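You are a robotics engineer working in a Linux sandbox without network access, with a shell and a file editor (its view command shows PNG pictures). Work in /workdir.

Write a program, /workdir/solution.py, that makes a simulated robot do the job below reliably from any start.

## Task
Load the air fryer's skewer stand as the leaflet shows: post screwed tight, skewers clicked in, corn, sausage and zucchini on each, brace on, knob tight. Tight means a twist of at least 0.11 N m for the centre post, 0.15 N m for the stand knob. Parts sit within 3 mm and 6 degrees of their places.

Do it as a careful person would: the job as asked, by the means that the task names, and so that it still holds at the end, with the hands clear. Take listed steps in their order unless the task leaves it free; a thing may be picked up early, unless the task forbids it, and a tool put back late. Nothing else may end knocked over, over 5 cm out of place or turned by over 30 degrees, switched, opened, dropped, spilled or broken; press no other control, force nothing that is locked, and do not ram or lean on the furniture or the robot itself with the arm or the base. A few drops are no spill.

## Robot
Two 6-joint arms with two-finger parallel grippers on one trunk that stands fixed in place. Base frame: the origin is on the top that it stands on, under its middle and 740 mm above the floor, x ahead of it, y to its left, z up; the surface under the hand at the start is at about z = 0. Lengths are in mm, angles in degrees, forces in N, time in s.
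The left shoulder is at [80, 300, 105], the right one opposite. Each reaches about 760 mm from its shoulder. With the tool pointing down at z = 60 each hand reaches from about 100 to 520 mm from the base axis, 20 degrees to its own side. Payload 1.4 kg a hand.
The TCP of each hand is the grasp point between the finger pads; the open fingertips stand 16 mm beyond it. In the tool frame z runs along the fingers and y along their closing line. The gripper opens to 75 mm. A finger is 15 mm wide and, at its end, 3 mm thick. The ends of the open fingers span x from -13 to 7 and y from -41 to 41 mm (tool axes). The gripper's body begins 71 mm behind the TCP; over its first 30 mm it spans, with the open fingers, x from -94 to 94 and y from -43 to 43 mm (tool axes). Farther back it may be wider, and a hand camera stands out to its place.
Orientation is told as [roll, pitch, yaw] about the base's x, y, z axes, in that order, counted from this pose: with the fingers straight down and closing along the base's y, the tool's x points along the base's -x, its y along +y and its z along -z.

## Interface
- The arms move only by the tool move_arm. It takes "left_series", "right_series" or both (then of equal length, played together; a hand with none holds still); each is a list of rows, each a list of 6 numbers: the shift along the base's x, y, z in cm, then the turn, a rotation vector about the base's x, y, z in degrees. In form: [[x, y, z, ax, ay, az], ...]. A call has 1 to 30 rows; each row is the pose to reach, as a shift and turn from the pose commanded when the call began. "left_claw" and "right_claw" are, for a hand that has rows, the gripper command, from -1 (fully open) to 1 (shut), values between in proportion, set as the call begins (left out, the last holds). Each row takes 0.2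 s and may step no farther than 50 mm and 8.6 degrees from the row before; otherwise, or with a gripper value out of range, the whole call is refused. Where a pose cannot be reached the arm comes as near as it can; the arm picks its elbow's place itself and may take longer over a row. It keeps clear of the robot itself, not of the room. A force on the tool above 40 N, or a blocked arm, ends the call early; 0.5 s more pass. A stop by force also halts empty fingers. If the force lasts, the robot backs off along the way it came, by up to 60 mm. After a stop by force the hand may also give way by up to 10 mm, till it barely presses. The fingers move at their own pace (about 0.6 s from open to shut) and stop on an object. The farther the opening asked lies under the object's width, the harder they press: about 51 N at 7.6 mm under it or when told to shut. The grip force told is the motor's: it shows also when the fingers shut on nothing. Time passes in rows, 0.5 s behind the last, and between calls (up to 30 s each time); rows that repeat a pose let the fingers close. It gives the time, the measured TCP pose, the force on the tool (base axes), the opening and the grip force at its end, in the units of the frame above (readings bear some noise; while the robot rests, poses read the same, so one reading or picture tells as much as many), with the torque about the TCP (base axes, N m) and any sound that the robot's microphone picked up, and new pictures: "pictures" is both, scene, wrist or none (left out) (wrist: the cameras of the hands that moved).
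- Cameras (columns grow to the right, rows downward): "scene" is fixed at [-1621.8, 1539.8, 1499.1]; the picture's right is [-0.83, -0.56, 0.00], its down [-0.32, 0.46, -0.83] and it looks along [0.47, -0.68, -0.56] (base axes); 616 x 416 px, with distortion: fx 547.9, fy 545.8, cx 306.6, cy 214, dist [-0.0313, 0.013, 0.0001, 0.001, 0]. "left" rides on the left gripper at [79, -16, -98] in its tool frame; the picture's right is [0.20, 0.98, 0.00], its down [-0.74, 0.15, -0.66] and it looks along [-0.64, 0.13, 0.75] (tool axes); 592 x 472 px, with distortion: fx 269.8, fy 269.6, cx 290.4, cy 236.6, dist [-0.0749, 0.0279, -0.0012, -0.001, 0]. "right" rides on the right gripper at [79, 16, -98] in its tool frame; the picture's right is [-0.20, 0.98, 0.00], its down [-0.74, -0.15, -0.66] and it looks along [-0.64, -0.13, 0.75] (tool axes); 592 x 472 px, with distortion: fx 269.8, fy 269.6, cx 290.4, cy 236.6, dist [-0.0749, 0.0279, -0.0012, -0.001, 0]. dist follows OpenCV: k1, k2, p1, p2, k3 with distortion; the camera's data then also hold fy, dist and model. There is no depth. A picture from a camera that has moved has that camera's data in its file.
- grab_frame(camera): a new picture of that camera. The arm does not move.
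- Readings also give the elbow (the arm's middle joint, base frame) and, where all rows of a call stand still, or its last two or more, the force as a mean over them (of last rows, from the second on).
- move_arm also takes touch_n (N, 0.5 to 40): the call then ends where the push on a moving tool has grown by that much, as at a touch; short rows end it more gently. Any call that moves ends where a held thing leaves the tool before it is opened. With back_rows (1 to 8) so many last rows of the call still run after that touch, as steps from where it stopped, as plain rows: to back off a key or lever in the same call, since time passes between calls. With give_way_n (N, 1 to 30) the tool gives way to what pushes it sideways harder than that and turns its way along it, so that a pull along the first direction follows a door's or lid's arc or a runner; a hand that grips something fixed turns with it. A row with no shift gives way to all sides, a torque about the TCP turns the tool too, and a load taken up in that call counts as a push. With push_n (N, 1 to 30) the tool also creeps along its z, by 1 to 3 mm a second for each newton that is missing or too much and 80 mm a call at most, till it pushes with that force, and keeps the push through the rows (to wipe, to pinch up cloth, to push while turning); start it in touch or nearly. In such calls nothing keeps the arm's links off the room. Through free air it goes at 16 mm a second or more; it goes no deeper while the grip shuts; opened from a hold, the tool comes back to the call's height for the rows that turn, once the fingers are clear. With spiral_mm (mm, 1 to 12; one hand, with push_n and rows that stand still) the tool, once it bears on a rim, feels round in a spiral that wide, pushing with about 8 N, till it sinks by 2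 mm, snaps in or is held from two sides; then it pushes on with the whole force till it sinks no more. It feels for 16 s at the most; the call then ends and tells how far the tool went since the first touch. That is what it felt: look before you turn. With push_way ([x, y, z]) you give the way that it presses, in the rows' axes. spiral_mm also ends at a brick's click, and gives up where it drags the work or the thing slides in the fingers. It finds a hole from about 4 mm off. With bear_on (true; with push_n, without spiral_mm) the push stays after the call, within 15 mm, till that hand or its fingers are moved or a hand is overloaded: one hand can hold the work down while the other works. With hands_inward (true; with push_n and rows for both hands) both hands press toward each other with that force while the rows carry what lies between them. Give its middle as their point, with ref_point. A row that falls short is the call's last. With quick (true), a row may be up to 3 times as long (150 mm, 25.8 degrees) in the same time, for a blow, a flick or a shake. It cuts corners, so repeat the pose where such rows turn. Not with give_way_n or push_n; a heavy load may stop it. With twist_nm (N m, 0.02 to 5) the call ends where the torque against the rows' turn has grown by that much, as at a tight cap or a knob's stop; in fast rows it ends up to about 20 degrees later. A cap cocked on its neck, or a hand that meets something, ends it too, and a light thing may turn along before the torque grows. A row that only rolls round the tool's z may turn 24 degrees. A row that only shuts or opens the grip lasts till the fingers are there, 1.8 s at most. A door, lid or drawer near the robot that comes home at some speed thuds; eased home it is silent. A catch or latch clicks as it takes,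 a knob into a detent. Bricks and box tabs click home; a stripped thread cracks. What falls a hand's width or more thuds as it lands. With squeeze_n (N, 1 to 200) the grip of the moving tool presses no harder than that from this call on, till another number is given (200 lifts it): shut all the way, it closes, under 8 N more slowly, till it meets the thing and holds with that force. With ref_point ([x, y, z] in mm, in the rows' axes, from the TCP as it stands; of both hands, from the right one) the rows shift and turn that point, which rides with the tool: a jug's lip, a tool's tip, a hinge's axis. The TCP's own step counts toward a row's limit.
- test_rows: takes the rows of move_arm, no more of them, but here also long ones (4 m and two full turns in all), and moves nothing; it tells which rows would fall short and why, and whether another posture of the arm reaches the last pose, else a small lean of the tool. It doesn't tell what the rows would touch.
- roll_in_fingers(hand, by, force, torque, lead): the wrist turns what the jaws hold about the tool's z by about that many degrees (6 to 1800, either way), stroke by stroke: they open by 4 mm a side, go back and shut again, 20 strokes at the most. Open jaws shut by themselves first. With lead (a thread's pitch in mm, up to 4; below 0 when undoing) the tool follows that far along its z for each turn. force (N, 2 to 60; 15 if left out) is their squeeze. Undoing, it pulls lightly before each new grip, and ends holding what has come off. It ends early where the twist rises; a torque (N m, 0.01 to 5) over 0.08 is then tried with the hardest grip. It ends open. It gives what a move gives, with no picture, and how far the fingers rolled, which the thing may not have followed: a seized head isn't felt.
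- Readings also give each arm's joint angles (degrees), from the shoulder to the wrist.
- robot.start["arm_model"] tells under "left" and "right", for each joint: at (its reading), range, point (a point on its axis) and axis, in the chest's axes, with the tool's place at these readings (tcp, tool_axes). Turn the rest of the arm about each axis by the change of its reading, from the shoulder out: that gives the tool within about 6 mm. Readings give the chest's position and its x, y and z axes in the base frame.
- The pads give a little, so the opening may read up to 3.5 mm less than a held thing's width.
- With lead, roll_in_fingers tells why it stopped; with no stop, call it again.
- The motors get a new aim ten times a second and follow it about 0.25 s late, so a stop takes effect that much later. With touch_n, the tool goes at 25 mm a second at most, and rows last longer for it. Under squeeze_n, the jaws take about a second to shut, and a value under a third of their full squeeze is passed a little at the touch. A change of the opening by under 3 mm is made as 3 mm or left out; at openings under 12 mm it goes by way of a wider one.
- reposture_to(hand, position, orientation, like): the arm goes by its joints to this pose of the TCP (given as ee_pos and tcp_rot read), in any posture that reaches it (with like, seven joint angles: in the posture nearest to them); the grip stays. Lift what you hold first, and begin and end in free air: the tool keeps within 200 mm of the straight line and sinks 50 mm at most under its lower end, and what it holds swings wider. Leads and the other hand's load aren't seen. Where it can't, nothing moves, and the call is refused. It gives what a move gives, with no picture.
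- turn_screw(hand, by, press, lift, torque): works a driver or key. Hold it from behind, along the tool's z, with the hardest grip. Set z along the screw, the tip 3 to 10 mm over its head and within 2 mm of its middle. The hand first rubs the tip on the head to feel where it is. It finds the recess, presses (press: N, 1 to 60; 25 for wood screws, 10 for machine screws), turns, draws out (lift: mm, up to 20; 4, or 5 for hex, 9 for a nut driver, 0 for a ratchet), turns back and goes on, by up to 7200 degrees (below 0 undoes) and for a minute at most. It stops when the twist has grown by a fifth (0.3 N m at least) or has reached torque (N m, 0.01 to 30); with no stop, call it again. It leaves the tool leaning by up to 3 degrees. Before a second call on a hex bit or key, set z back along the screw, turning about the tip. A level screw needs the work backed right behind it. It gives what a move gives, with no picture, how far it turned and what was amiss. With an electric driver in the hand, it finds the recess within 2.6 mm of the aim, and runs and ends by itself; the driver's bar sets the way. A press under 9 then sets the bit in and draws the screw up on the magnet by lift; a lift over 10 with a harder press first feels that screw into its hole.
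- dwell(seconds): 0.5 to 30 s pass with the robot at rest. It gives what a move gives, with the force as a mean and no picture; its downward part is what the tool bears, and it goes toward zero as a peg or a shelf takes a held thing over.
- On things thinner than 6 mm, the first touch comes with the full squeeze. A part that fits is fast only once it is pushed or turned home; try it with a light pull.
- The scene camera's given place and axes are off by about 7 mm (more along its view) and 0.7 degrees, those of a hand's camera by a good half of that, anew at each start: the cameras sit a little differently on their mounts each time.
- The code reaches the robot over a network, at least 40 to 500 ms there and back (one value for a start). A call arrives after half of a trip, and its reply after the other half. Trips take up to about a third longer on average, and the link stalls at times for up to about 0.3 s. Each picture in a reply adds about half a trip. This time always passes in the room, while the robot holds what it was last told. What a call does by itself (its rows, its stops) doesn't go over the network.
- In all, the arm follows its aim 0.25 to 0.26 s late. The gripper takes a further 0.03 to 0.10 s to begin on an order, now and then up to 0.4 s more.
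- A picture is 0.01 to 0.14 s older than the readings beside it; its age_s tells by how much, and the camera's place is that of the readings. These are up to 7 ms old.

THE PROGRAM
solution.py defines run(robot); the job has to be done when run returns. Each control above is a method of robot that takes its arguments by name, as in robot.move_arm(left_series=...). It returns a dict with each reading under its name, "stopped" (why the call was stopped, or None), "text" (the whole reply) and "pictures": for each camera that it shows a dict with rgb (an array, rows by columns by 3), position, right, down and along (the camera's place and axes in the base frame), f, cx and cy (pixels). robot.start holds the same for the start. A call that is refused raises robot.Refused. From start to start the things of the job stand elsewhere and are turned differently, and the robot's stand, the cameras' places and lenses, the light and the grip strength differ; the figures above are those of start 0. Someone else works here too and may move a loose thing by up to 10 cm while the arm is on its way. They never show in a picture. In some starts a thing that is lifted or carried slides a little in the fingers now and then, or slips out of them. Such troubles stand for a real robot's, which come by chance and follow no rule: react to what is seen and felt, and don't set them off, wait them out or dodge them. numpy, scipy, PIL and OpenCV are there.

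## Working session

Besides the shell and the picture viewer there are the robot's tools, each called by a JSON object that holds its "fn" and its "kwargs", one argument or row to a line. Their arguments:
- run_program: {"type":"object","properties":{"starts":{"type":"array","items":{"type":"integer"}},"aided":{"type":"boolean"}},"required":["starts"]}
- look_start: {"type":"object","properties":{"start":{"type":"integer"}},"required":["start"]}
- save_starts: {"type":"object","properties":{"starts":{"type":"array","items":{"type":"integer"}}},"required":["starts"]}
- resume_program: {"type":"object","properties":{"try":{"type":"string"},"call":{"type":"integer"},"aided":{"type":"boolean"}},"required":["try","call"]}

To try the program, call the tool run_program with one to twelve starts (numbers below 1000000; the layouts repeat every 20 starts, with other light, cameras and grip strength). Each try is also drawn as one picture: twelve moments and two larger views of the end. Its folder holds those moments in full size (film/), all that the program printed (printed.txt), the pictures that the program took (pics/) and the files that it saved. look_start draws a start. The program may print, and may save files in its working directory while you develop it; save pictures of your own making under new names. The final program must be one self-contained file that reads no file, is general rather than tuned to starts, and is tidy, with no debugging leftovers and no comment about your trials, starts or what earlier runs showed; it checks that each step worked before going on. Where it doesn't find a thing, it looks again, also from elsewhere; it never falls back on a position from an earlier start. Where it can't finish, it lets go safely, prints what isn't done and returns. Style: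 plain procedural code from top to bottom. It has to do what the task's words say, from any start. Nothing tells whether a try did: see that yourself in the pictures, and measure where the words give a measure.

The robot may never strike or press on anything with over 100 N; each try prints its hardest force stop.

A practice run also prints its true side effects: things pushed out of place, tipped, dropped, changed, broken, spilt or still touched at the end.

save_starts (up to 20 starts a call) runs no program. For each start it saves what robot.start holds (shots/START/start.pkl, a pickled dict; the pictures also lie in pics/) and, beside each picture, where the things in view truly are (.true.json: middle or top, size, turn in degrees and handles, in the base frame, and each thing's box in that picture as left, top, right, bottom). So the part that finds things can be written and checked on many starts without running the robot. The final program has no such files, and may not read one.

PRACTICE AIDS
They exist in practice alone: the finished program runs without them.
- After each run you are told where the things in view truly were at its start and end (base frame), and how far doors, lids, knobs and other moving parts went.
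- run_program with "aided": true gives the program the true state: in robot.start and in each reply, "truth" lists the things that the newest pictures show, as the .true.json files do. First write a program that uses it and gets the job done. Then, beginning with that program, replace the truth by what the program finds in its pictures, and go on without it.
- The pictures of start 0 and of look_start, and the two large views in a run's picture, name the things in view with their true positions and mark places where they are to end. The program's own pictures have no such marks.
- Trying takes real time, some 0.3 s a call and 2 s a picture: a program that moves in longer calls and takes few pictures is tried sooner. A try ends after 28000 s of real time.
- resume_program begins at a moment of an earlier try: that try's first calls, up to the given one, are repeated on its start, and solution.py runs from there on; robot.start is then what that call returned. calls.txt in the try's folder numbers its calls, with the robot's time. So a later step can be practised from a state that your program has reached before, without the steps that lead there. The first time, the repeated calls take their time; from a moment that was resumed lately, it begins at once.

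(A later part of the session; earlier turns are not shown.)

```bash
cd /workdir && cat src/30_see.py src/40_calibrate.py
```

```text
# ---------------------------------------------------------------- pictures

def take_view(arm):
    picture = job.robot.grab_frame(camera=arm.side)["pictures"][arm.side]
    return make_view(arm, picture, read_angles(arm), opening(arm))


def make_view(arm, picture, angles, width):
    view = Record(arm=arm, lens=picture, angles=angles, width=width, maps={})
    view.colour = cv2.GaussianBlur(picture["rgb"].astype(np.float32), (0, 0), 0.8)
    view.noise = float(np.median(np.linalg.norm(np.diff(view.colour, axis=1), axis=2)))
    place_view(view)
    return view


def place_view(view):
    view.tool = true_pose(view.arm, view.angles)
    view.pose = view.tool @ view.arm.mount
    view.hand = gripper_solids(view.width)
    view.beyond = []


def project(view, points):
    return through_lens(view.lens, (points - view.pose[:3, 3]) @ view.pose[:3, :3])


def through_lens(lens, local):
    depth = np.maximum(local[..., 2], 1.0)
    x, y = local[..., 0] / depth, local[..., 1] / depth
    k1, k2, p1, p2 = lens["dist"][:4]
    square = np.minimum(x * x + y * y, 4.0)
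    radial = 1 + k1 * square + k2 * square ** 2
    return np.stack([lens["f"] * (x * radial + 2 * p1 * x * y + p2 * (square + 2 * x * x)) + lens["cx"],
                     lens["fy"] * (y * radial + 2 * p2 * x * y + p1 * (square + 2 * y * y)) + lens["cy"]], -1)


def sample(image, pixels):
    pixels = np.asarray(pixels, np.float32)
    return cv2.remap(image, pixels[..., 0], pixels[..., 1], cv2.INTER_LINEAR, borderMode=cv2.BORDER_REPLICATE)


def in_picture(view, pixels, border=3):
    height, width = view.colour.shape[:2]
    return ((pixels > border) & (pixels < [width - 1 - border, height - 1 - border])).all(-1)


def hand_mask(view):
    if "hand" not in view.maps:
        mask = np.zeros(view.colour.shape[:2], np.uint8)
        for solid in view.hand:
            pixels = project(view, carry(view.tool, solid.corners))
            cv2.fillConvexPoly(mask, cv2.convexHull(np.round(pixels).astype(np.int32)), 1)
        view.maps["hand"] = cv2.dilate(mask, np.ones((9, 9), np.uint8)).astype(np.float32)
    return view.maps["hand"]


def behind_hand(eye, points, tool, solids, margin=1.2):
    """Which points a hand hides from an eye, or from each of many."""
    eye = carry(inverse(tool), eye)[..., None, :]
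    rays = carry(inverse(tool), points) - eye
    hidden = np.zeros(rays.shape[:-1], bool)
    for solid in solids:
        height = eye @ solid.faces[:, :3].T + solid.faces[:, 3] - margin
        slope = rays @ solid.faces[:, :3].T
        meet = -height / np.where(np.abs(slope) < 1e-9, 1e-9, slope)
        hidden |= np.where(slope < 0, meet, 0).max(-1) < np.where(slope >= 0, meet, 1).min(-1).clip(max=1)
    return hidden


def behind_thing(eye, points, thing, margin=-0.25):
    """Which points one of the thing's cylinders hides from an eye, or from each of many."""
    eye = carry(inverse(thing.pose), eye)[..., None, :]
    rays = carry(inverse(thing.pose), points) - eye
    climb = np.where(np.abs(rays[..., 2]) < 1e-6, 1e-6, rays[..., 2])
    hidden = np.zeros(climb.shape, bool)
    for x, y, radius, low, high in SHAPES[thing.kind].solids:
        ends = np.sort([(z - eye[..., 2]) / climb for z in (low - margin, high + margin)], axis=0).clip(0, 1)
        start, level = eye[..., :2] - (x, y), rays[..., :2]
        nearest = np.clip(-(level * start).sum(-1) / ((level ** 2).sum(-1) + 1e-9), *ends)
        distance = np.linalg.norm(start + level * nearest[..., None], axis=-1)
        hidden |= (ends[1] > ends[0]) & (distance < radius + margin)
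    return hidden


def top_view(view, image, centre, half, height, scale=1.0):
    """The picture redrawn as seen from straight above a level plane; x runs along the columns."""
    steps = np.arange(-half, half + 1e-6, scale)
    x, y = np.meshgrid(centre[0] + steps, centre[1] + steps)
    points = np.stack([x, y, np.full_like(x, height)], -1)
    pixels = project(view, points)
    return sample(image, pixels), in_picture(view, pixels) & (sample(hand_mask(view), pixels) < 0.5), points


# ---------------------------------------------------------------- fitting outlines to pictures

def outline(view, things, others=()):
    """The edges of some things that the camera can see, as rows of point, tangent and tint."""
    parts = []
    for thing in things:
        shape = SHAPES[thing.kind]
        eye = carry(inverse(thing.pose), view.pose[:3, 3])
        edges = [shape.edges]
        for x, y, radius, low, high, bevel in shape.drums:
            distance = np.hypot(eye[0] - x, eye[1] - y)
            for side in (-1, 1) if distance > 1.5 * radius and high - low > 6 else ():
                angle = np.arctan2(eye[1] - y, eye[0] - x) + side * np.arccos(radius / distance)
                ends = [[x + radius * np.cos(angle), y + radius * np.sin(angle), z] for z in (low + bevel, high - bevel)]
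                edges.append(line(*ends, spacing=2.5))
        edges = np.vstack(edges)
        parts.append(np.c_[carry(thing.pose, edges[:, :3]), edges[:, 3:6] @ thing.pose[:3, :3].T, edges[:, 6]])
    edges = np.vstack(parts)
    ahead = (edges[:, :3] - view.pose[:3, 3]) @ view.pose[:3, 2] > 30
    edges = edges[ahead & in_picture(view, project(view, edges[:, :3]))]
    for thing in [*things, *others]:
        edges = edges[~behind_thing(view.pose[:3, 3], edges[:, :3], thing)]
    for tool, solids in [(view.tool, view.hand), *view.beyond]:
        edges = edges[~behind_hand(view.pose[:3, 3], edges[:, :3], tool, solids)]
    return edges


def edge_normals(view, edges):
    pixels = project(view, edges[:, :3])
    along = unit(project(view, edges[:, :3] + 0.05 * edges[:, 3:6]) - pixels)
    return pixels, np.c_[-along[:, 1], along[:, 0]]


def slope_maps(view, blur):
    """For each tint, the way the picture changes at each pixel, as a vector of up to 127 steps."""
    if blur not in view.maps:
        slope = sum(part * cv2.Sobel(view.colour, cv2.CV_32F, *order, scale=1 / 8)
                    for part, order in ((1, (1, 0)), (1j, (0, 1))))
        slope /= np.sqrt((np.abs(slope) ** 2).sum(2) + 6 * view.noise ** 2)[..., None]
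        maps = [(slope ** 2).sum(2)] + [slope @ tint for tint in TINTS[1:]]
        maps = [cv2.GaussianBlur(np.dstack([part.real, part.imag]), (0, 0), blur) for part in maps]
        view.maps[blur] = np.round(np.clip(maps, -1, 1) * 127).astype(np.int8)
    return view.maps[blur]


def tally(view, things, shifts, blur, others):
    """How many points of the things' outline lie on a picture's edges at each of many shifts, and of how many."""
    edges = outline(view, things, others)
    if not len(edges):
        return np.zeros(len(shifts)), 0
    tints = edges[:, 6].astype(int)
    normals = edge_normals(view, edges)[1] @ [1, -1j]
    normals = np.where(tints == ANY, normals ** 2, normals * np.sign(tints))
    maps = slope_maps(view, blur)
    pixels = np.round(project(view, (edges[:, :3] + shifts[:, None]).astype(np.float32))).astype(int)
    columns, rows = pixels[..., 0].clip(0, maps.shape[2] - 1), pixels[..., 1].clip(0, maps.shape[1] - 1)
    slopes = maps[np.abs(tints), rows, columns].reshape(len(shifts), -1)
    return slopes @ np.c_[normals.real, -normals.imag].ravel().astype(np.float32) / 127, len(edges)


def match(views, things, shifts, blur=1.0, others=()):
    """How well the things' outline follows the pictures' edges at each of many shifts."""
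    totals, counts = zip(*[tally(view, things, shifts, blur, others) for view in views])
    return sum(totals) / (sum(counts) + 25)


def grid(*reaches, step):
    """All shifts within a reach along each axis."""
    axes = [np.arange(-int(reach / step), int(reach / step) + 1) * step for reach in reaches]
    return np.stack(np.meshgrid(*axes), -1).reshape(-1, 3)


def move_things(things, motion):
    for thing in things:
        thing.pose = motion @ thing.pose


def search(views, things, shifts, turns=((0, 0, 0),), blur=1.0, others=(), pivot=None):
    """Moves the things by the shift and the turn that match the pictures best; gives that match."""
    pivot, best = things[0].pose if pivot is None else pivot, (-np.inf, None)
    for vector in turns:
        motion = stepped(pivot, [0, 0, 0, *vector]) @ inverse(pivot)
        scores = match(views, [make_thing(thing.kind, motion @ thing.pose) for thing in things], shifts, blur, others)
        if scores.max() > best[0]:
            best = scores.max(), shifted(motion, shifts[scores.argmax()])
    move_things(things, best[1])
    return best[0]


def slide(views, thing, reach, step, others):
    """Shifts a thing over the table to its best match, allowing each picture to be a little off; gives that match."""
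    shifts, slips = grid(reach, reach, 0, step=step), grid(4, 4, 0, step=step)
    total, count = 0, 25
    for view in views:
        scores, edges = tally(view, [thing], shifts, 0.5 + step / 2, others)
        scores, strain = [values.reshape(int(np.sqrt(len(values))), -1) for values in (scores, (slips ** 2).sum(1))]
        total, count = total + grey_dilation(scores, structure=-0.006 * edges * strain), count + edges
    thing.pose = shifted(thing.pose, shifts[total.argmax()])
    return total.max() / count


def find_edges(view, pixels, normals, tints, reach):
    """The clearest colour step on each normal within reach: its offset and its strength."""
    offsets = np.arange(-reach - 1.5, reach + 1.6, 0.5)
    across = pixels[:, None] + offsets[None, :, None] * normals[:, None]
    colours = sum(sample(view.colour, across + k * normals[:, None, ::-1] * [1, -1]) for k in (-1.2, 0, 1.2)) / 3
    change = (colours[:, 3:-1] - colours[:, 1:-3] + 0.5 * (colours[:, 4:] - colours[:, :-4])) / 2
    contrasts = TINTS[np.abs(tints)] * np.sign(tints)[:, None]
    strength = np.where((tints == ANY)[:, None], np.linalg.norm(change, axis=2),
                        np.einsum("ntc,nc->nt", change, contrasts))
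    offsets = offsets[3:-3]
    before, middle, after = strength[:, :-2], strength[:, 1:-1], strength[:, 2:]
    peaks = np.where((middle >= before) & (middle >= after), middle, 0)
    best = np.argmax(np.sqrt(peaks.clip(0)) * (1 - 0.5 * (offsets / (reach + 0.5)) ** 2), axis=1)
    rows = np.arange(len(best))
    a, b, c = before[rows, best], middle[rows, best], after[rows, best]
    return offsets[best] + 0.25 * np.clip((a - c) / np.minimum(a - 2 * b + c, -1e-6), -2, 2), peaks[rows, best]


def fit(views, things, spread, pivot=None, reaches=(4, 3, 2, 2), others=()):
    """Moves the things as one body onto the pictures' edges; gives the share of the outline found.

    The spread tells how far they may lie off along and about the pivot's axes.
    """
    pivot = things[0].pose if pivot is None else pivot
    step, share = np.zeros(6), 0.0
    for reach in reaches:
        here = stepped(pivot, step)
        nudges = [stepped(pivot, step + 0.01 * change) @ inverse(here) for change in np.eye(6)]
        rows = [np.zeros((0, 8))]
        for view in views:
            edges = outline(view, things, others)
            if len(edges):
                pixels, normals = edge_normals(view, edges)
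                offsets, strength = find_edges(view, pixels, normals, edges[:, 6].astype(int), reach)
                slopes = [((project(view, carry(nudge, edges[:, :3])) - pixels) * normals).sum(1) / 0.01
                          for nudge in nudges]
                rows.append(np.c_[np.transpose(slopes), offsets, (strength / view.noise - 1).clip(0, 3) / 3])
        rows = np.vstack(rows)
        slopes, offsets, trust = rows[:, :6], rows[:, 6], rows[:, 7]
        change, prior = np.zeros(6), 1 / np.square(spread)
        for scale in (reach, reach / 2, reach / 4, reach / 4):
            weights = trust / (1 + ((offsets - slopes @ change) / scale) ** 2) / max(1, reach / 2) ** 2
            change = np.linalg.solve(slopes.T @ (slopes * weights[:, None]) + np.diag(prior),
                                     slopes.T @ (weights * offsets) - prior * step)
        step = step + change
        move_things(things, stepped(pivot, step) @ inverse(here))
        share = ((np.abs(offsets - slopes @ change) < 1) & (trust > 0.3)).sum() / (len(rows) + 10)
    return share


# ---------------------------------------------------------------- places to look from

def sample_outlooks(arm):
    """Notes many postures from which the camera looks down on the table, and the camera's poses."""
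    postures = job.random.uniform([-50, -45, 35, 5, 40, -112], [70, 50, 125, 85, 140, 112], (8000, 6))
    cameras = np.array([true_pose(arm, angles) @ arm.mount for angles in postures])
    downward = (cameras[:, 2, 2] < -0.35) & (cameras[:, 2, 3] > 130)
    arm.postures, arm.cameras = postures[downward], cameras[downward]


def sharpness(arm, points, steepness=2):
    """How well each outlook shows each point: about its pixels per mm, or zero if hidden."""
    view = make_view(arm, job.robot.start["pictures"][arm.side], arm.at, FULL_OPENING)
    rays = (points - arm.cameras[:, None, :3, 3]).astype(np.float32)
    local = rays @ arm.cameras[:, :3, :3].astype(np.float32)
    pixels, distance = through_lens(view.lens, local), np.linalg.norm(rays, axis=2)
    seen = in_picture(view, pixels, 12) & (sample(hand_mask(view), pixels) < 0.5) & (local[..., 2] > 0.6 * distance)
    return seen * view.lens["f"] / np.maximum(distance, 180) * np.abs(rays[..., 2] / distance) ** steepness


def go_to_best(arm, scores, margin=20):
    """Takes the arm to the best-scoring outlook that it can get to; gives its index."""
    for index in np.argsort(-scores)[:400]:
        if travel(arm, arm.postures[index], margin):
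            return index
    raise Setback(f"the {arm.side} hand finds no place to look from")


def scan(arm, points, count):
    """Yields pictures that together show all the points well."""
    sharp, need = sharpness(arm, points).clip(max=1.0), np.ones(len(points))
    for _ in range(count):
        index = go_to_best(arm, sharp @ need * job.random.uniform(0.85, 1, len(sharp)))
        need *= 1 - 0.8 * sharp[index]
        sharp[np.linalg.norm(arm.cameras[:, :3, 3] - arm.cameras[index, :3, 3], axis=1) < 60] = 0
        yield take_view(arm)


# ---------------------------------------------------------------- finding the dish, calibrating the arms

def blueness(view):
    red, blue = view.colour[..., 0], view.colour[..., 2]
    return np.clip(((blue - red) / (blue + red + 20) - 0.05) / 0.15, -1, 1)


def spot_dish(view, centre, half):
    """The place of the blue disc within half of a centre, or None."""
    top, seen, points = top_view(view, blueness(view), centre, half + 100, 15, 2.0)
    distance = np.hypot(*np.meshgrid(*[np.arange(-100, 101, 2.0)] * 2))
    pattern = ((distance > 66) & (distance < 90)) * 1.0 - ((distance > 90) & (distance < 100)) * 2.0
    scores = cv2.matchTemplate((top * seen).astype(np.float32), pattern.astype(np.float32), cv2.TM_CCORR)
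    row, column = np.unravel_index(scores.argmax(), scores.shape)
    return points[row + 50, column + 50] * [1, 1, 0] if scores.max() > 0.3 * np.abs(pattern).sum() else None


def sight_dish(view, centre, half):
    """The dish's pose as one picture alone tells it, or None."""
    place = spot_dish(view, centre, half)
    if place is None:
        return None
    dish, loose = make_thing("dish", frame(place)), [20, 20, 20, 5, 5, 10]
    search([view], [dish], grid(6, 6, 18, step=3), grid(0, 0, 60, step=4), 2.0)
    share = fit([view], [dish], loose, reaches=(10, 8, 5, 3, 2, 2))
    return dish.pose if share > 0.6 else None


def calibrate_camera(arm, views):
    """Finds where the camera sits on the hand from the fingers, which all pictures show alike."""
    picture = dict(views[0].lens, rgb=np.mean([view.lens["rgb"] for view in views], axis=0))
    view = make_view(arm, picture, views[0].angles, FULL_OPENING)
    view.hand = []
    fingers = make_thing("fingers", view.tool)
    search([view], [fingers], grid(8, 7, 13, step=1.0) @ view.pose[:3, :3].T)
    if fit([view], [fingers], [3, 3, 4, 0.25, 0.25, 0.25], view.pose) > 0.5:
        arm.mount = inverse(fingers.pose) @ view.pose


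def calibrate_joints(arm):
    """Finds the joints' offsets and the base's tilt that make all sightings of the dish agree.

    A sighting is the joint readings with the dish's pose in the camera's frame. Gives the dish's
    pose and the number of sightings that fit.
    """
    foot = frame(arm.points[0])

    def misfit(unknown):
        arm.offset = np.r_[0, unknown[:5]]
        arm.base = stepped(foot, [0, 0, *unknown[5:8], 0]) @ inverse(foot)
        dish = frame([*unknown[8:10], 0], turn([0, 0, unknown[10]]))
        steps = np.array([step_between(dish, true_pose(arm, angles) @ arm.mount @ seen) for angles, seen in arm.sightings])
        steps[:, 5] = (steps[:, 5] + 60) % 120 - 60
        return np.r_[(steps / spreads).ravel(), unknown[:8] / [2, 2, 3, 3, 3, 2, 1, 1]]

    spreads = [[0.2 + np.linalg.norm(seen[:3, 3]) / 500] * 3 + [0.2] * 3 for _, seen in arm.sightings]
    last = true_pose(arm, arm.sightings[-1][0]) @ arm.mount @ arm.sightings[-1][1]
    unknown = np.r_[arm.offset[1:], 0, 0, 0, last[:2, 3], heading_of(last)]
    for loss in ("soft_l1", "cauchy"):
        unknown = least_squares(misfit, unknown, loss=loss, f_scale=2.0).x
    misfits = np.abs(misfit(unknown)[:-8]).reshape(-1, 6).max(1)
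    return frame([*unknown[8:10], 0], turn([0, 0, unknown[10]])), (misfits < 5).sum()


def calibrate(arm):
    """Looks at the dish from very different postures to learn how the arm's readings are off."""
    middle = np.array([300.0, 0, 0])
    sample_outlooks(arm)
    for view in scan(arm, middle + grid(120, 160, 0, step=40), 6):
        dish = sight_dish(view, middle, 260)
        if dish is not None:
            break
    expect(dish is not None, "the dish is not to be seen")
    views, arm.sightings = [view], [(view.angles, inverse(view.pose) @ dish)]
    while len(views) < 16:
        sharp = sharpness(arm, dish[:3, 3] + np.vstack([ring(12) * 100, SPOKES]))
        novelty = np.min([np.linalg.norm((arm.postures - view.angles) / [30, 25, 25, 20, 35, 80], axis=1)
                          for view in views], axis=0)
        go_to_best(arm, novelty * sharp.mean(1) * (sharp > 0).mean(1) ** 4)
        views.append(take_view(arm))
        seen = sight_dish(views[-1], dish[:3, 3], 150)
        if seen is not None:
            dish = frame(seen[:3, 3] * [1, 1, 0])
            arm.sightings.append((views[-1].angles, inverse(views[-1].pose) @ seen))
        if len(arm.sightings) >= 5:
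            calibrate_camera(arm, views)
            dish, fitting = calibrate_joints(arm)
            if fitting >= 5:
                sample_outlooks(arm)
                return dish
    raise Setback(f"the {arm.side} arm could not be calibrated")


def refine_calibration(arm):
    """Adds sightings from close above the dish, where the hand will work."""
    middle = job.dish.pose[:3, 3]
    for aside, tilt, height in ((-75, 5, 60), (-35, 20, 90), (0, 10, 50), (35, 5, 90), (75, 20, 70)):
        for extra in (0, 10, 20, 30):
            axes = tool_axes(bearing(arm, middle) + aside, tilt + extra)
            goal = solve(arm, frame(middle + height * UP - axes[:, 2] * [70, 70, 0] + axes[:, 0] * [15, 15, 0], axes))
            if goal is not None and travel(arm, goal, 15):
                view = take_view(arm)
                seen = sight_dish(view, middle, 120)
                if seen is not None:
                    expect(np.linalg.norm(seen[:2, 3] - middle[:2]) < 12, "the dish has been moved")
                    arm.sightings.append((view.angles, inverse(view.pose) @ seen))
                break
    return calibrate_joints(arm)[0]


def align_arms(dishes):
    """Shifts and swings both arms' bases so that they see the dish in one place; gives that pose."""
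    def motions(unknown):
        return [stepped(frame(arm.points[0]), [x, y, 0, 0, 0, swing]) @ frame(-arm.points[0])
                for arm, (x, y, swing) in zip(job.arms, unknown.reshape(2, 3))]

    def misfit(unknown):
        step = step_between(*[motion @ dish for motion, dish in zip(motions(unknown), dishes)])
        return np.r_[5 * step[:2], (step[5] + 60) % 120 - 60, unknown / ([6, 6, 2.5] * 2)]

    corrections = motions(least_squares(misfit, np.zeros(6)).x)
    for arm, motion in zip(job.arms, corrections):
        arm.base = motion @ arm.base
    return corrections[1] @ dishes[1]
```

```bash
cd /workdir && cat src/50_survey.py
```

```text
# ---------------------------------------------------------------- finding the loose things

TABLE_HUE = np.array([0.2, 0.3])
COUNTS = {"corn": 3, "sausage": 3, "zucchini": 3, "skewer": 3, "brace": 1, "post": 1, "knob": 1}
MIDDLES = {"corn": 9, "sausage": 9, "zucchini": 9, "skewer": 16, "knob": 9, "brace": 6, "post": 72}
TONES = {"corn": (0.24, 0.92), "sausage": (0.64, 0.24), "zucchini": (-0.04, 0.5), "wood": (0.23, 0.34),
         "grey": (0.03, 0.03), "blue": (-0.4, -0.4)}
BOARD_TOP, BOARD_CORNER = 10.0, 12.0
RACKED = ("post", "skewer")
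RACK_SLOTS = np.array([[50.0, y, 13.0] for y in (-66, -22, 22, 66)])


def cover_mask(view, clouds):
    """The parts of a picture that some clouds of points cover."""
    mask = np.zeros(view.colour.shape[:2], np.uint8)
    for cloud in clouds:
        cloud = cloud[unit(cloud - view.pose[:3, 3]) @ view.pose[:3, 2] > 0.4]
        if len(cloud) > 2:
            cv2.fillConvexPoly(mask, cv2.convexHull(np.round(project(view, cloud)).astype(np.int32)), 1)
    return cv2.dilate(mask, np.ones((5, 5), np.uint8)).astype(np.float32)


def colour_maps(views, covers, extra):
    """For each kind, where the table seen from above has its colour; and the points of these maps."""
    total, weights = 0, 1e-6
    for view in views:
        top, seen, points = top_view(view, np.log(view.colour + 6), (300, 0), 640, 20, 2.0)
        seen &= sample(cover_mask(view, covers), project(view, points)) < 0.5
        seen &= np.abs(points[..., 0] - 320) < 230 + extra
        wood = top[seen & (np.abs(top[..., 0] - top[..., 2] - 0.65) < 0.3)]
        if len(wood) > 500:
            weight = seen * unit(view.pose[:3, 3] - points)[..., 2].clip(0) ** 4
            total, weights = total + (top - np.median(wood, axis=0)) * weight[..., None], weights + weight
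    colour = total / weights[..., None]
    tone = TABLE_HUE - np.diff(colour, axis=2)
    hue, depth = np.degrees(np.arctan2(tone[..., 1], tone[..., 0])), np.linalg.norm(tone, axis=2)
    dark = (colour.mean(2) < -0.35) & (depth < 0.3)
    metal = (depth < 0.2) & ~dark
    return {"corn": binary_fill_holes((np.abs(hue - 77) < 10) & (depth > 0.42)),
            "sausage": (np.abs(hue - 15) < 22) & (depth > 0.35),
            "zucchini": (np.abs(hue - 108) < 22) & (depth > 0.22),
            "knob": dark, "skewer": dark, "brace": metal, "post": metal}, points


def right_colour(views, thing):
    """Whether a piece of food shows its own colour; other things always do."""
    if thing.kind not in FOODS:
        return True
    points = 0.85 * cloud_of([thing]) + 0.15 * middle_of(thing)[:3, 3]
    colours = [np.zeros((1, 3))]
    for view in views:
        pixels = project(view, points)[None]
        colours.append(sample(view.colour, pixels)[in_picture(view, pixels) & (sample(hand_mask(view), pixels) < 0.5)])
    tone = np.median(-np.diff(np.log(np.vstack(colours) + 6), axis=1), axis=0)
    return min(TONES, key=lambda name: np.linalg.norm(tone - TONES[name])) == thing.kind


def blobs(mask, points, radius, count):
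    """The middles of the clearest patches of about some radius that are not yet accounted for."""
    mask = cv2.morphologyEx(mask.astype(np.float32), cv2.MORPH_TOPHAT, np.ones((35, 35)))
    for thing in job.things:
        if thing.kind in (*COUNTS, "dish"):
            for x, y, _ in (carry(thing.pose, SHAPES[thing.kind].edges[:, :3]) - points[0, 0]) / 2:
                cv2.circle(mask, (round(x), round(y)), 4, 0, -1)
    score = cv2.GaussianBlur(mask, (0, 0), radius / 3.5) - 0.8 * cv2.GaussianBlur(mask, (0, 0), radius)
    spots = []
    while len(spots) < count and score.max() > 0.2:
        spots.append(points[np.unravel_index(score.argmax(), score.shape)] * [1, 1, 0])
        score[np.linalg.norm(points[..., :2] - spots[-1][:2], axis=2) < 25] = 0
    return spots


def best_views(views, place, count=4):
    def worth(view):
        pixels = project(view, place + ring(8) * 25)[None]
        ray = view.pose[:3, 3] - place
        seen = (in_picture(view, pixels) & (sample(hand_mask(view), pixels) < 0.5)).mean()
        return seen * ray[2] / (ray @ ray) * (unit(ray) @ view.pose[:3, 2] < -0.5)

    views = sorted(views, key=worth)[-count:]
    return [view for view in views if worth(view) >= 0.3 * worth(views[-1])]


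def off_board(place):
    """How far a place lies outside the nearest board's rounded edge, and which way is out."""
    ways = [np.array([900.0, 0, 0])]
    for board in known("vegetable board") + known("skewer board"):
        local = carry(inverse(board.pose), place)
        excess = (np.abs(local) - SHAPES[board.kind].slabs[0][1] + BOARD_CORNER).clip(1e-3)
        ways.append(board.pose[:3, :3] @ (np.sign(local) * excess * [1, 1, 0]))
    way = min(ways, key=np.linalg.norm)
    return np.linalg.norm(way) - BOARD_CORNER, unit(way)


def resting_poses(kind, spot):
    """The ways in which a thing may stand, hang over a board's edge or lie with its middle at a spot.

    Each comes with the least and the greatest distance off the board at which it is possible.
    """
    radius, middle = SHAPES[kind].radius, MIDDLES[kind]
    distance, outward = off_board(spot)
    ground = BOARD_TOP * (distance < 0)

    def placed(height, axes):
        return frame([*spot[:2], height], axes) @ frame(-middle * UP)

    if kind == "brace":
        return [(placed(ground + middle, turn(heading * UP)), -np.inf, np.inf) for heading in range(0, 120, 6)]
    if kind in RACKED:
        poses = [(placed(RACK_SLOTS[0, 2] + middle, np.eye(3)), -np.inf, 0 if known("skewer board") else np.inf)]
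    else:
        poses = [(placed(BOARD_TOP + middle, np.eye(3)), -np.inf, 0), (placed(middle, np.eye(3)), radius, np.inf)]
        for tilt in range(12, 40, 4):
            sine, cosine = np.sin(np.radians(tilt)), np.cos(np.radians(tilt))
            overhang = (BOARD_TOP / sine - radius) * cosine + middle * sine
            if BOARD_TOP / sine < 2.2 * radius:
                poses.append((placed(radius * sine + middle * cosine, turn(tilt * cross(UP, outward))), overhang, overhang))
    headings = range(0, 180, 20) if kind in FOODS else range(0, 360, 20 if kind == "knob" else 10)
    lying = turn([0, {"post": 88, "skewer": 95}.get(kind, 90), 0])
    poses += [(placed(ground + radius, turn(heading * UP) @ lying), -np.inf, np.inf) for heading in headings]
    return [(pose, least, most) for pose, least, most in poses if least - 10 < distance < most + 10]


def middle_of(thing):
    return thing.pose @ frame(MIDDLES[thing.kind] * UP)


def lies(thing):
    return lean(thing.pose) > 60


def locate(views, kind, spot, reach, others):
    """The thing of some kind that best explains the pictures within reach of a spot."""
    views, best = best_views(views, spot), None
    others = [other for other in others if np.linalg.norm(other.pose[:3, 3] - spot) < 150]
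    for reach, step in ((reach, 3), (5, 1)):
        trials = [make_thing(kind, frame(spot))]
        for pose, least, most in resting_poses(kind, spot):
            if best is None or np.trace(pose[:3, :3].T @ best.pose[:3, :3]) > 2.4:
                thing = make_thing(kind, pose)
                thing.score = slide(views, thing, reach, step, others) - 0.06 * lies(thing)
                distance = off_board(middle_of(thing)[:3, 3])[0]
                thing.score -= 0.005 * max(0, least - distance - 1, distance - most - 1) ** 1.5
                trials.append(thing)
        best = max(trials, key=lambda thing: thing.score)
        spot = middle_of(best)[:3, 3]
    if kind == "brace" or lies(best):
        search(views, [best], grid(4, 4, 8, step=2), grid(12, 12, 0, step=4), 1.5, others, middle_of(best))
        fit(views, [best], [3, 3, 3, 4, 4, 3], middle_of(best), others=others)
        best.score = slide(views, best, 4, 1, others) - 0.06 * lies(best)
    best.score *= right_colour(views, best)
    return best


def find_flat(views, kind, spots, reach):
    """Notes the board or the leaflet where it best matches the pictures within reach of some spots."""
    trials = []
    for spot in spots:
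        thing = make_thing(kind, frame(spot))
        trials.append((search(views, [thing], grid(reach, reach, 0, step=5), grid(0, 0, 16, step=4), 3.0), thing))
    thing = max(trials, key=lambda trial: trial[0])[1]
    search(views, [thing], grid(8, 8, 0, step=2), grid(0, 0, 3, step=1), 1.5)
    fit(views, [thing], [4, 4, 0.1, 0.01, 0.01, 2])
    if match(views, [thing], np.zeros((1, 3)), 2.0)[0] > 0.2 or not known(kind):
        job.things = [other for other in job.things if other.kind != kind] + [thing]


def known(kind):
    return [thing for thing in job.things if thing.kind == kind and not thing.mounted]


def find_loose(views, kind, spots, mask, points):
    """Notes as many things of a kind as are still to be mounted, from the spots that match best in shape and colour."""
    wanted = COUNTS[kind] - sum(thing.kind == kind for thing in job.things)
    found, others = [], [thing for thing in job.things if thing.kind in COUNTS]
    for spot in spots:
        if sum(thing.score > 0.5 for thing in found) < wanted:
            thing = locate(views, kind, spot, 60 if kind == "brace" else 12, job.things)
            inside = np.linalg.norm(points[..., :2] - middle_of(thing)[:2, 3], axis=2) < min(SHAPES[kind].radius, 13)
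            thing.score *= min(0.5 + mask[inside].sum() / (inside.sum() + 1), 1)
            log("found", kind, round(thing.score, 2), middle_of(thing)[:3, 3], round(lean(thing.pose)))
            found = sorted(found + [thing], key=lambda thing: -thing.score - 0.15 * (thing.score > 0.3 and not lies(thing)))
            found = [thing for k, thing in enumerate(found) if all(apart(thing, other) for other in found[:k] + others)]
    job.things += [thing for thing in found if thing.score > 0.25][:wanted]


def apart(thing, other):
    return np.linalg.norm(middle_of(thing)[:3, 3] - middle_of(other)[:3, 3]) > 15


def read_table(views, extra=0):
    """Notes the leaflet, the boards and all loose things that the pictures show."""
    find_flat(views, "leaflet", [450, 0, 0] + grid(0, 180, 0, step=90), 50)
    right_views = [view for view in views if view.arm is job.right]
    find_flat(right_views, "vegetable board", [300, -260, 0] + grid(90, 90, 0, step=90), 50)
    covers = [cloud_of([thing]) for thing in job.things if thing.kind in (*COUNTS, "leaflet")] + job.plinths
    maps, points = colour_maps(views, covers, extra)
    for kind in COUNTS:
        spots = blobs(maps[kind], points, 12 if kind == "brace" else SHAPES[kind].radius, 10)
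        if kind == "post":
            spots = [carry(board.pose, RACK_SLOTS[0]) * [1, 1, 0] for board in known("skewer board")] + spots
        find_loose(views, kind, spots, maps[kind], points)
        racked = [thing.pose[:3, 3] for thing in known("skewer") if not lies(thing)]
        if kind == "skewer" and len(racked) == 3:
            find_flat(views, "skewer board", [np.mean(racked, axis=0) - RACK_SLOTS[2]], 15)
    note("survey", views, job.things)


def forget_loose():
    job.things = [thing for thing in job.things if thing.mounted or thing.kind not in (*COUNTS, "unseen")]


def survey(extra=0):
    """Looks the table over with both hands, some extra way beyond the boards; gives the pictures."""
    views = []
    for arm in job.arms[::-1]:
        park(other_arm(arm))
        middle = np.array([290, job.dish.pose[1, 3] + arm.sign * 260, 15])
        views += scan(arm, middle + grid(175 + extra, 250 + extra, 0, step=25), 7 + extra // 25)
    job.things = [thing for thing in job.things if thing.kind != "unseen"]
    read_table(views, extra)
    return views
```

```bash
cd /workdir && cat src/60_handle.py
```

```text
# ---------------------------------------------------------------- choosing a grip

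PAD = np.array([-1.0, 0.0, 8.0])
PARTS = {
    "post": Record(tip=62.0, width=22.0, spare=14, squeeze=200, sway=3.0, seat=8.0, entry=10.0),
    "skewer": Record(tip=25.0, width=3.6, spare=18, squeeze=200, sway=0.2, seat=8.0, entry=10.0),
    "corn": Record(tip=4.0, width=43.0, spare=14, squeeze=6, sway=0.4, seat=30.0, entry=74.0),
    "sausage": Record(tip=4.0, width=33.0, spare=14, squeeze=6, sway=0.4, seat=48.0, entry=56.0),
    "zucchini": Record(tip=4.0, width=39.0, spare=14, squeeze=6, sway=0.4, seat=66.0, entry=38.0),
    "brace": Record(tip=4.5, width=26.0, spare=12, squeeze=200, sway=3.0, seat=90.0, entry=24.0),
    "knob": Record(tip=4.0, width=30.0, spare=14, squeeze=200, sway=0.5, seat=102.0, entry=12.0),
}
TIGHT = {"post": 0.11, "knob": 0.15}
FASTENED = ("skewer", *TIGHT)
HEADINGS = np.arange(0, 360, 10)
LOOK_HEIGHT = 45.0


def grip_pose(kind, heading, tilt):
    """The tool's pose in a thing's own frame."""
    axes = tool_axes(heading, tilt)
    lowest = min(axes[2] @ (corner - PAD) for corner in (FINGER_FRONT[0] * [1, 0, 1], FINGER_BACK[0]))
    return frame((PARTS[kind].tip - lowest) * UP - axes @ PAD, axes)


def in_seat(thing, seat):
    step = step_between(job.dish.pose @ seat, thing.pose)
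    return np.hypot(*step[:2]) < 5 and step[2] < PARTS[thing.kind].entry and lean(thing.pose) < 15


def rate_line(arm, tool, length, solids, around, ease=1.0):
    """How good a straight way up from a tool pose is: its clearance, cut down near the joints' limits."""
    rating = 15.0
    for height in np.linspace(length, 0, 2 + int(length / 20)):
        pose = shifted(tool, height * UP)
        angles = solve(arm, pose)
        if angles is None:
            return -np.inf
        rating = min(rating, clearance(pose, solids, around, ease), 2 * joint_room(arm, angles) - 3, angles[2] - 25)
        if rating < 0:
            break
    return rating - 0.01 * abs(angles[5])


def rate_seat(arm, kind, seat, grip):
    """How well the hand can bring a thing to its seat, with the thing turned by each of the HEADINGS."""
    part = PARTS[kind]
    solids = hand_solids(arm, part.width + 10)
    around = surroundings(arm, [thing for thing in known(kind) if in_seat(thing, seat)])
    return np.array([rate_line(arm, stepped(job.dish.pose @ seat, [0, 0, 7, 0, 0, heading]) @ inverse(grip),
                               part.entry + 13, solids, around) for heading in HEADINGS])


def plan_grips(arm, thing, seat):
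    """The grips with which the arm can both take a thing and seat it, each after its rating."""
    part, plans = PARTS[thing.kind], []
    solids, around = hand_solids(arm, part.width + part.spare), surroundings(arm, [thing])
    for tilt in range(-20, 61, 10):
        seating = rate_seat(arm, thing.kind, seat, inverse(grip_pose(thing.kind, 0, tilt)))
        if thing.kind == "brace":
            seating = np.tile(seating.reshape(3, -1).max(0), 3)
        elif thing.kind in TIGHT:
            seating[:] = np.min([np.roll(seating, k) for k in range(9)], axis=0).max()
        else:
            seating[:] = seating.max()
        for heading, limit in zip(HEADINGS[seating > 0], seating[seating > 0]):
            tool = grip_pose(thing.kind, heading, tilt)
            taking = rate_line(arm, thing.pose @ tool, LOOK_HEIGHT, solids, around, 3.5)
            if taking > 0:
                plans.append((np.sqrt(taking * limit) - 0.08 * abs(tilt - 10), thing, inverse(tool)))
    return plans


# ---------------------------------------------------------------- picking things up

def glide(arm, start, end, pace):
    """Moves the tool along a straight line with its joints kept loose. False if it was stopped."""
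    postures = straight(arm, start, end, pace)
    expect(postures is not None, f"the {arm.side} arm cannot reach that far")
    return play(arm, wiggled(postures[:-1], 2.3, 2.3) + postures[-1:])


def holds(arm):
    return arm.held is not None and opening(arm) > 1.3


def approach(kind, seat):
    """Takes an open hand over the thing of that kind that it can grip best; gives the arm, the thing and the grip."""
    part = PARTS[kind]
    things = [thing for thing in known(kind) if in_seat(thing, seat)] or known(kind)
    expect(things, f"no {kind} is to be seen")
    for arm in job.arms[::-1] if kind in FOODS else job.arms:
        park(other_arm(arm))
        plans = [plan for thing in things for plan in plan_grips(arm, thing, seat)]
        set_opening(arm, part.width + part.spare)
        for rating, thing, grip in sorted(plans, key=lambda plan: -plan[0])[:60]:
            goal = thing.pose @ inverse(grip)
            inward = 4 * unit(arm.points[0] - goal[:3, 3])
            if travel(arm, solve(arm, shifted(goal, LOOK_HEIGHT * UP)), 4, [solve(arm, shifted(goal, inward), 0.5)]):
                log("plan", arm.side, kind, round(rating, 1), "tilt", round(180 - lean(grip)), "of", len(plans))
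                return arm, thing, grip
    raise Setback(f"no hand can get to the {kind}")


def look_closely(arm, thing, seat):
    """Finds the thing under the hand afresh; tells whether it is still about as the grip was planned."""
    view, planned = take_view(arm), thing.pose
    others = [other for other in job.things if other is not thing]
    if in_seat(thing, seat):
        expect(measure_stand(view) > 0.4, "the stand is not where it was")
        seen = locate_in_seat([view], thing.kind, seat, others)
    else:
        seen = locate([view], thing.kind, middle_of(thing)[:3, 3], 15, others)
    sway = 3 if lean(seen.pose) > 1 else 0.4
    share = fit([view], [seen], [3, 3, 1, sway, sway, 3], middle_of(seen), others=others)
    note("seen", view, [seen], share, seen.score)
    expect(share > 0.3 and seen.score > 0.25, f"the {thing.kind} is not where it was")
    alike = [stepped(seen.pose, [0, 0, 0, 0, 0, heading]) for heading in range(0, 360, 120 if thing.kind == "brace" else 1)]
    thing.pose = max(alike, key=lambda pose: np.trace(pose[:3, :3].T @ planned[:3, :3]))
    change = step_between(planned, thing.pose)
    return np.linalg.norm(change[:3]) < 10 and np.linalg.norm(change[3:]) < 6


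def take_hold(kind, seat):
    """Grips a thing of that kind where it is; gives the arm."""
    part = PARTS[kind]
    for _ in range(3):
        arm, thing, grip = approach(kind, seat)
        if look_closely(arm, thing, seat):
            break
    goal = thing.pose @ inverse(grip)
    expect(glide(arm, tool_pose(arm), goal, 5), f"the hand bumped beside the {kind}")
    settle(arm, goal, 1.5)
    expect(np.linalg.norm(tool_pose(arm)[:3, 3] - goal[:3, 3]) < 6, f"the hand does not get down beside the {kind}")
    set_opening(arm, 0, part.squeeze)
    call("dwell", seconds=0.5)
    log("gripped", state(arm))
    if abs(opening(arm) - part.width + 0.8) > 1.3 + 0.07 * part.width:
        set_opening(arm, part.width + part.spare)
        raise Setback(f"the fingers missed the {kind}")
    arm.held, arm.source = thing, tool_pose(arm)
    arm.grip, arm.sway = inverse(arm.source) @ thing.pose, 3.0 if lean(thing.pose) > 3 else part.sway
    return arm


def lift(arm, seat):
    height = 35.0
    if in_seat(arm.held, seat):
        height = PARTS[arm.held.kind].entry + 15 - offset_from(arm, seat)[2]
    expect(glide(arm, arm.source, shifted(arm.source, height * UP), 3) and holds(arm), f"the {arm.held.kind} did not come up")


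def let_go(arm):
    """Opens the fingers and takes the hand straight up, over the top of the stand."""
    thing = arm.held
    thing.pose = tool_pose(arm) @ arm.grip
    set_opening(arm, PARTS[thing.kind].width + 10)
    arm.held = arm.grip = None
    rise(arm, max(132 - tool_pose(arm)[2, 3], 25))


def put_back(arm):
    """Sets the held thing down where it was taken from."""
    above = shifted(arm.source, max(125 - arm.source[2, 3], 35) * UP)
    if any(travel(arm, solve(arm, pose), 2) for pose in (shifted(arm.source, 35 * UP), above)):
        glide(arm, tool_pose(arm), shifted(arm.source, 15 * UP), 3)
        settle(arm, shifted(arm.source, 15 * UP))
        glide(arm, tool_pose(arm), shifted(arm.source, -2 * UP), 0.8)
    else:
        height = cloud_of([make_thing(arm.held.kind, tool_pose(arm) @ arm.grip)])[:, 2].min()
        glide(arm, tool_pose(arm), shifted(tool_pose(arm), -height * UP), 2)
    let_go(arm)


# ---------------------------------------------------------------- lining a held thing up with its seat

def stand():
    return [job.dish] + [thing for thing in job.things if thing.mounted]


def measure_stand(view):
    """Finds the stand in a picture, near where it was; gives the share of its outline seen."""
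    others = [thing for thing in job.things if thing not in stand()]
    level = frame([*job.dish.pose[:2, 3], 0], turn([0, 0, heading_of(job.dish.pose)]))
    for step in (1.0, 2.5):
        move_things(stand(), level @ inverse(job.dish.pose))
        search([view], stand(), grid(6 * step, 6 * step, 3, step=step), grid(0, 0, 3 * step, step=1.5), step, others)
        share = fit([view], stand(), [3, 3, 2, 0.4, 0.4, 3], None, (3, 2, 2), others)
        if share > 0.45:
            break
    return share


def place_by_stand(view):
    """Moves a picture's camera so that it shows the stand where that is noted; gives the picture."""
    before = job.dish.pose
    share = measure_stand(view)
    note("side stand", view, stand(), share)
    motion = before @ inverse(job.dish.pose)
    move_things(stand(), motion)
    view.pose, view.tool = motion @ view.pose, motion @ view.tool
    expect(share > 0.4, f"the {view.arm.side} hand does not see the stand")
    return view


def find_stand(arm):
    """Looks for the stand, which may have been moved."""
    for view in scan(arm, job.dish.pose[:3, 3] + grid(160, 160, 0, step=40), 5):
        place = spot_dish(view, job.dish.pose[:3, 3], 130)
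        if place is not None:
            move_things(stand(), frame(place - job.dish.pose[:3, 3]))
            search([view], stand(), grid(8, 8, 0, step=2), grid(0, 0, 56, step=4), 2.0)
            if measure_stand(view) > 0.5:
                return
    raise Setback("the stand is not to be seen")


def locate_in_seat(views, kind, seat, others):
    """The thing of some kind that best explains the pictures at a seat or on its way down to it."""
    thing = make_thing(kind, job.dish.pose @ seat)
    shifts = np.arange(-5, PARTS[kind].entry + 2)[:, None, None] * UP + grid(1, 1, 0, step=1)
    spins = grid(0, 0, 58 * (kind == "brace"), step=2)
    thing.score = search(views, [thing], shifts.reshape(-1, 3), spins, others=others) * right_colour(views, thing)
    return thing


def watch(watcher, thing, sight, hands=(), postures=()):
    """Sets a hand where it sees a thing at the stand across some line of sight.

    It has to see past the hands (each a pose and solids) and leave the other arm room for the postures.
    """
    points = cloud_of([thing])
    points = np.vstack([carry(job.dish.pose, ring(12) * 90 + 16 * UP), points[::len(points) // 24]])
    eyes, middle = watcher.cameras[:, :3, 3], points[12:].mean(0)
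    sharp = sharpness(watcher, points, 0)
    for tool, solids in hands:
        sharp *= ~behind_hand(eyes, points, tool, solids)
    for other in stand():
        sharp *= ~behind_thing(eyes, points, other)
    across = np.linalg.norm(np.cross(unit(middle - eyes), unit(sight)), axis=1)
    steep = np.clip(2 * unit(eyes - job.dish.pose[:3, 3])[:, 2], 0, 1)
    scores = sharp[:, 12:].mean(1) * (sharp[:, :12] > 0).mean(1) * across * steep ** 2
    for _ in range(8):
        index = go_to_best(watcher, scores * job.random.uniform(0.8, 1, len(eyes)), 35)
        if not postures or allowed(other_arm(watcher), postures, "other arm"):
            break
        scores[np.linalg.norm(eyes - eyes[index], axis=1) < 50] = 0


def locate_in_hand(views, thing, sway):
    """The held thing as it best explains the pictures: about where it was, unless it has clearly slid."""
    across = views[0].tool[:3, 1]
    along = unit(cross(across, thing.pose[:3, 2]))
    axes = np.array([along, across, cross(along, across)])
    pivot, others = frame(carry(views[0].tool, PAD), axes.T), [other for other in job.things if other is not thing]
    still, slid = make_thing(thing.kind, thing.pose), make_thing(thing.kind, thing.pose)
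    loose = sway if thing.kind == "skewer" else 3.0
    turns = grid(0, 5.5 * loose, 16 * (thing.kind == "brace"), step=4)
    search(views, [slid], grid(12, 2, 16, step=2) @ axes, turns, 1.5, others, pivot)
    for trial, sway in ((still, sway), (slid, loose)):
        search(views, [trial], grid(5, 2, 7, step=1.0) @ axes, grid(0, 2 * sway, 0, step=2), 1.0, others, pivot)
        trial.share = fit(views, [trial], [2, 1, 2, sway / 3, sway, 3], pivot, (3, 2, 2), others)
        trial.score = match(views, [trial], np.zeros((1, 3)), others=others)[0]
    log("hold", thing.kind, round(still.score, 2), round(slid.score, 2), step_between(still.pose, slid.pose))
    return slid if slid.score > still.score + 0.06 else still


def measure_hold(arm):
    """Finds the stand, and how the held thing sits between the fingers, in pictures from both hands."""
    thing, view = arm.held, take_view(arm)
    expect(holds(arm), f"the {thing.kind} slipped out of the fingers")
    thing.pose = view.tool @ arm.grip
    share = measure_stand(view)
    note("own stand", view, stand(), share)
    expect(share > 0.4, "the stand is not where it was")
    side_view = take_view(other_arm(arm))
    side_view.beyond = [(view.tool, hand_solids(arm, opening(arm)))]
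    seen = locate_in_hand([view, place_by_stand(side_view)], thing, arm.sway)
    thing.pose = seen.pose
    note("held", [view, side_view], [thing], seen.share, seen.score)
    expect(seen.share > 0.3, f"the {thing.kind} is not seen in the fingers")
    log("slid", thing.kind, step_between(arm.grip, inverse(view.tool) @ thing.pose))
    arm.grip = inverse(view.tool) @ thing.pose


def holding_at(arm, seat, height, heading=0.0):
    """The tool's pose that has the held thing at some height over its seat."""
    return stepped(job.dish.pose @ seat, [0, 0, height, 0, 0, heading]) @ inverse(arm.grip)


def offset_from(arm, seat):
    return step_between(job.dish.pose @ seat, tool_pose(arm) @ arm.grip)


def in_sight(arm, seat, heading):
    """The share of the held thing's foot that the stand leaves in its own camera's view, just over the seat."""
    tool, cloud = holding_at(arm, seat, PARTS[arm.held.kind].entry + 5, heading), SHAPES[arm.held.kind].cloud
    eye, points = (tool @ arm.mount)[:3, 3], carry(tool @ arm.grip, cloud[cloud[:, 2] < 23])
    return 1 - np.any([behind_thing(eye, points, other, 3) for other in stand()], axis=0).mean()


def line_up(arm, seat):
    """Carries the held thing over its seat and has the other hand watch; gives the seat, turned as suits the hand."""
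    kind, part = arm.held.kind, PARTS[arm.held.kind]
    park(other_arm(arm))
    ratings = rate_seat(arm, kind, seat, arm.grip)
    if kind == "brace":
        ratings[HEADINGS % 120 > 0] = -np.inf
    elif kind in TIGHT:
        ratings = np.min([np.roll(ratings, k) for k in range(9)], axis=0)
    ratings *= [0.1 + in_sight(arm, seat, heading) for heading in HEADINGS]
    expect(ratings.max() > 0, f"there is no room to seat the {kind}")
    seat = stepped(seat, [0, 0, 0, 0, 0, HEADINGS[ratings.argmax()]])
    expect(travel(arm, solve(arm, holding_at(arm, seat, part.entry + 20)), 5), f"the {kind} did not get to the stand")
    tool = holding_at(arm, seat, part.entry + 8)
    held, hand = make_thing(kind, tool @ arm.grip), (tool, hand_solids(arm, opening(arm)))
    lowest = [solve(arm, shifted(tool, aside - 25 * UP), 0.5) for aside in ring(6) * 20]
    watch(other_arm(arm), held, (middle_of(held) - tool @ arm.mount)[:3, 3], [hand],
          [angles for angles in lowest if angles is not None])
    return seat


def aim(arm, seat):
    """Measures and corrects until the held thing hangs just over the seat."""
    for _ in range(5):
        measure_hold(arm)
        goal = holding_at(arm, seat, PARTS[arm.held.kind].entry + 5)
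        change = step_between(tool_pose(arm), goal)
        log("offset", offset_from(arm, seat), "change", change)
        settle(arm, goal)
        if np.linalg.norm(change[:3]) < 3.5 and np.linalg.norm(change[3:]) < 1.5:
            break
```

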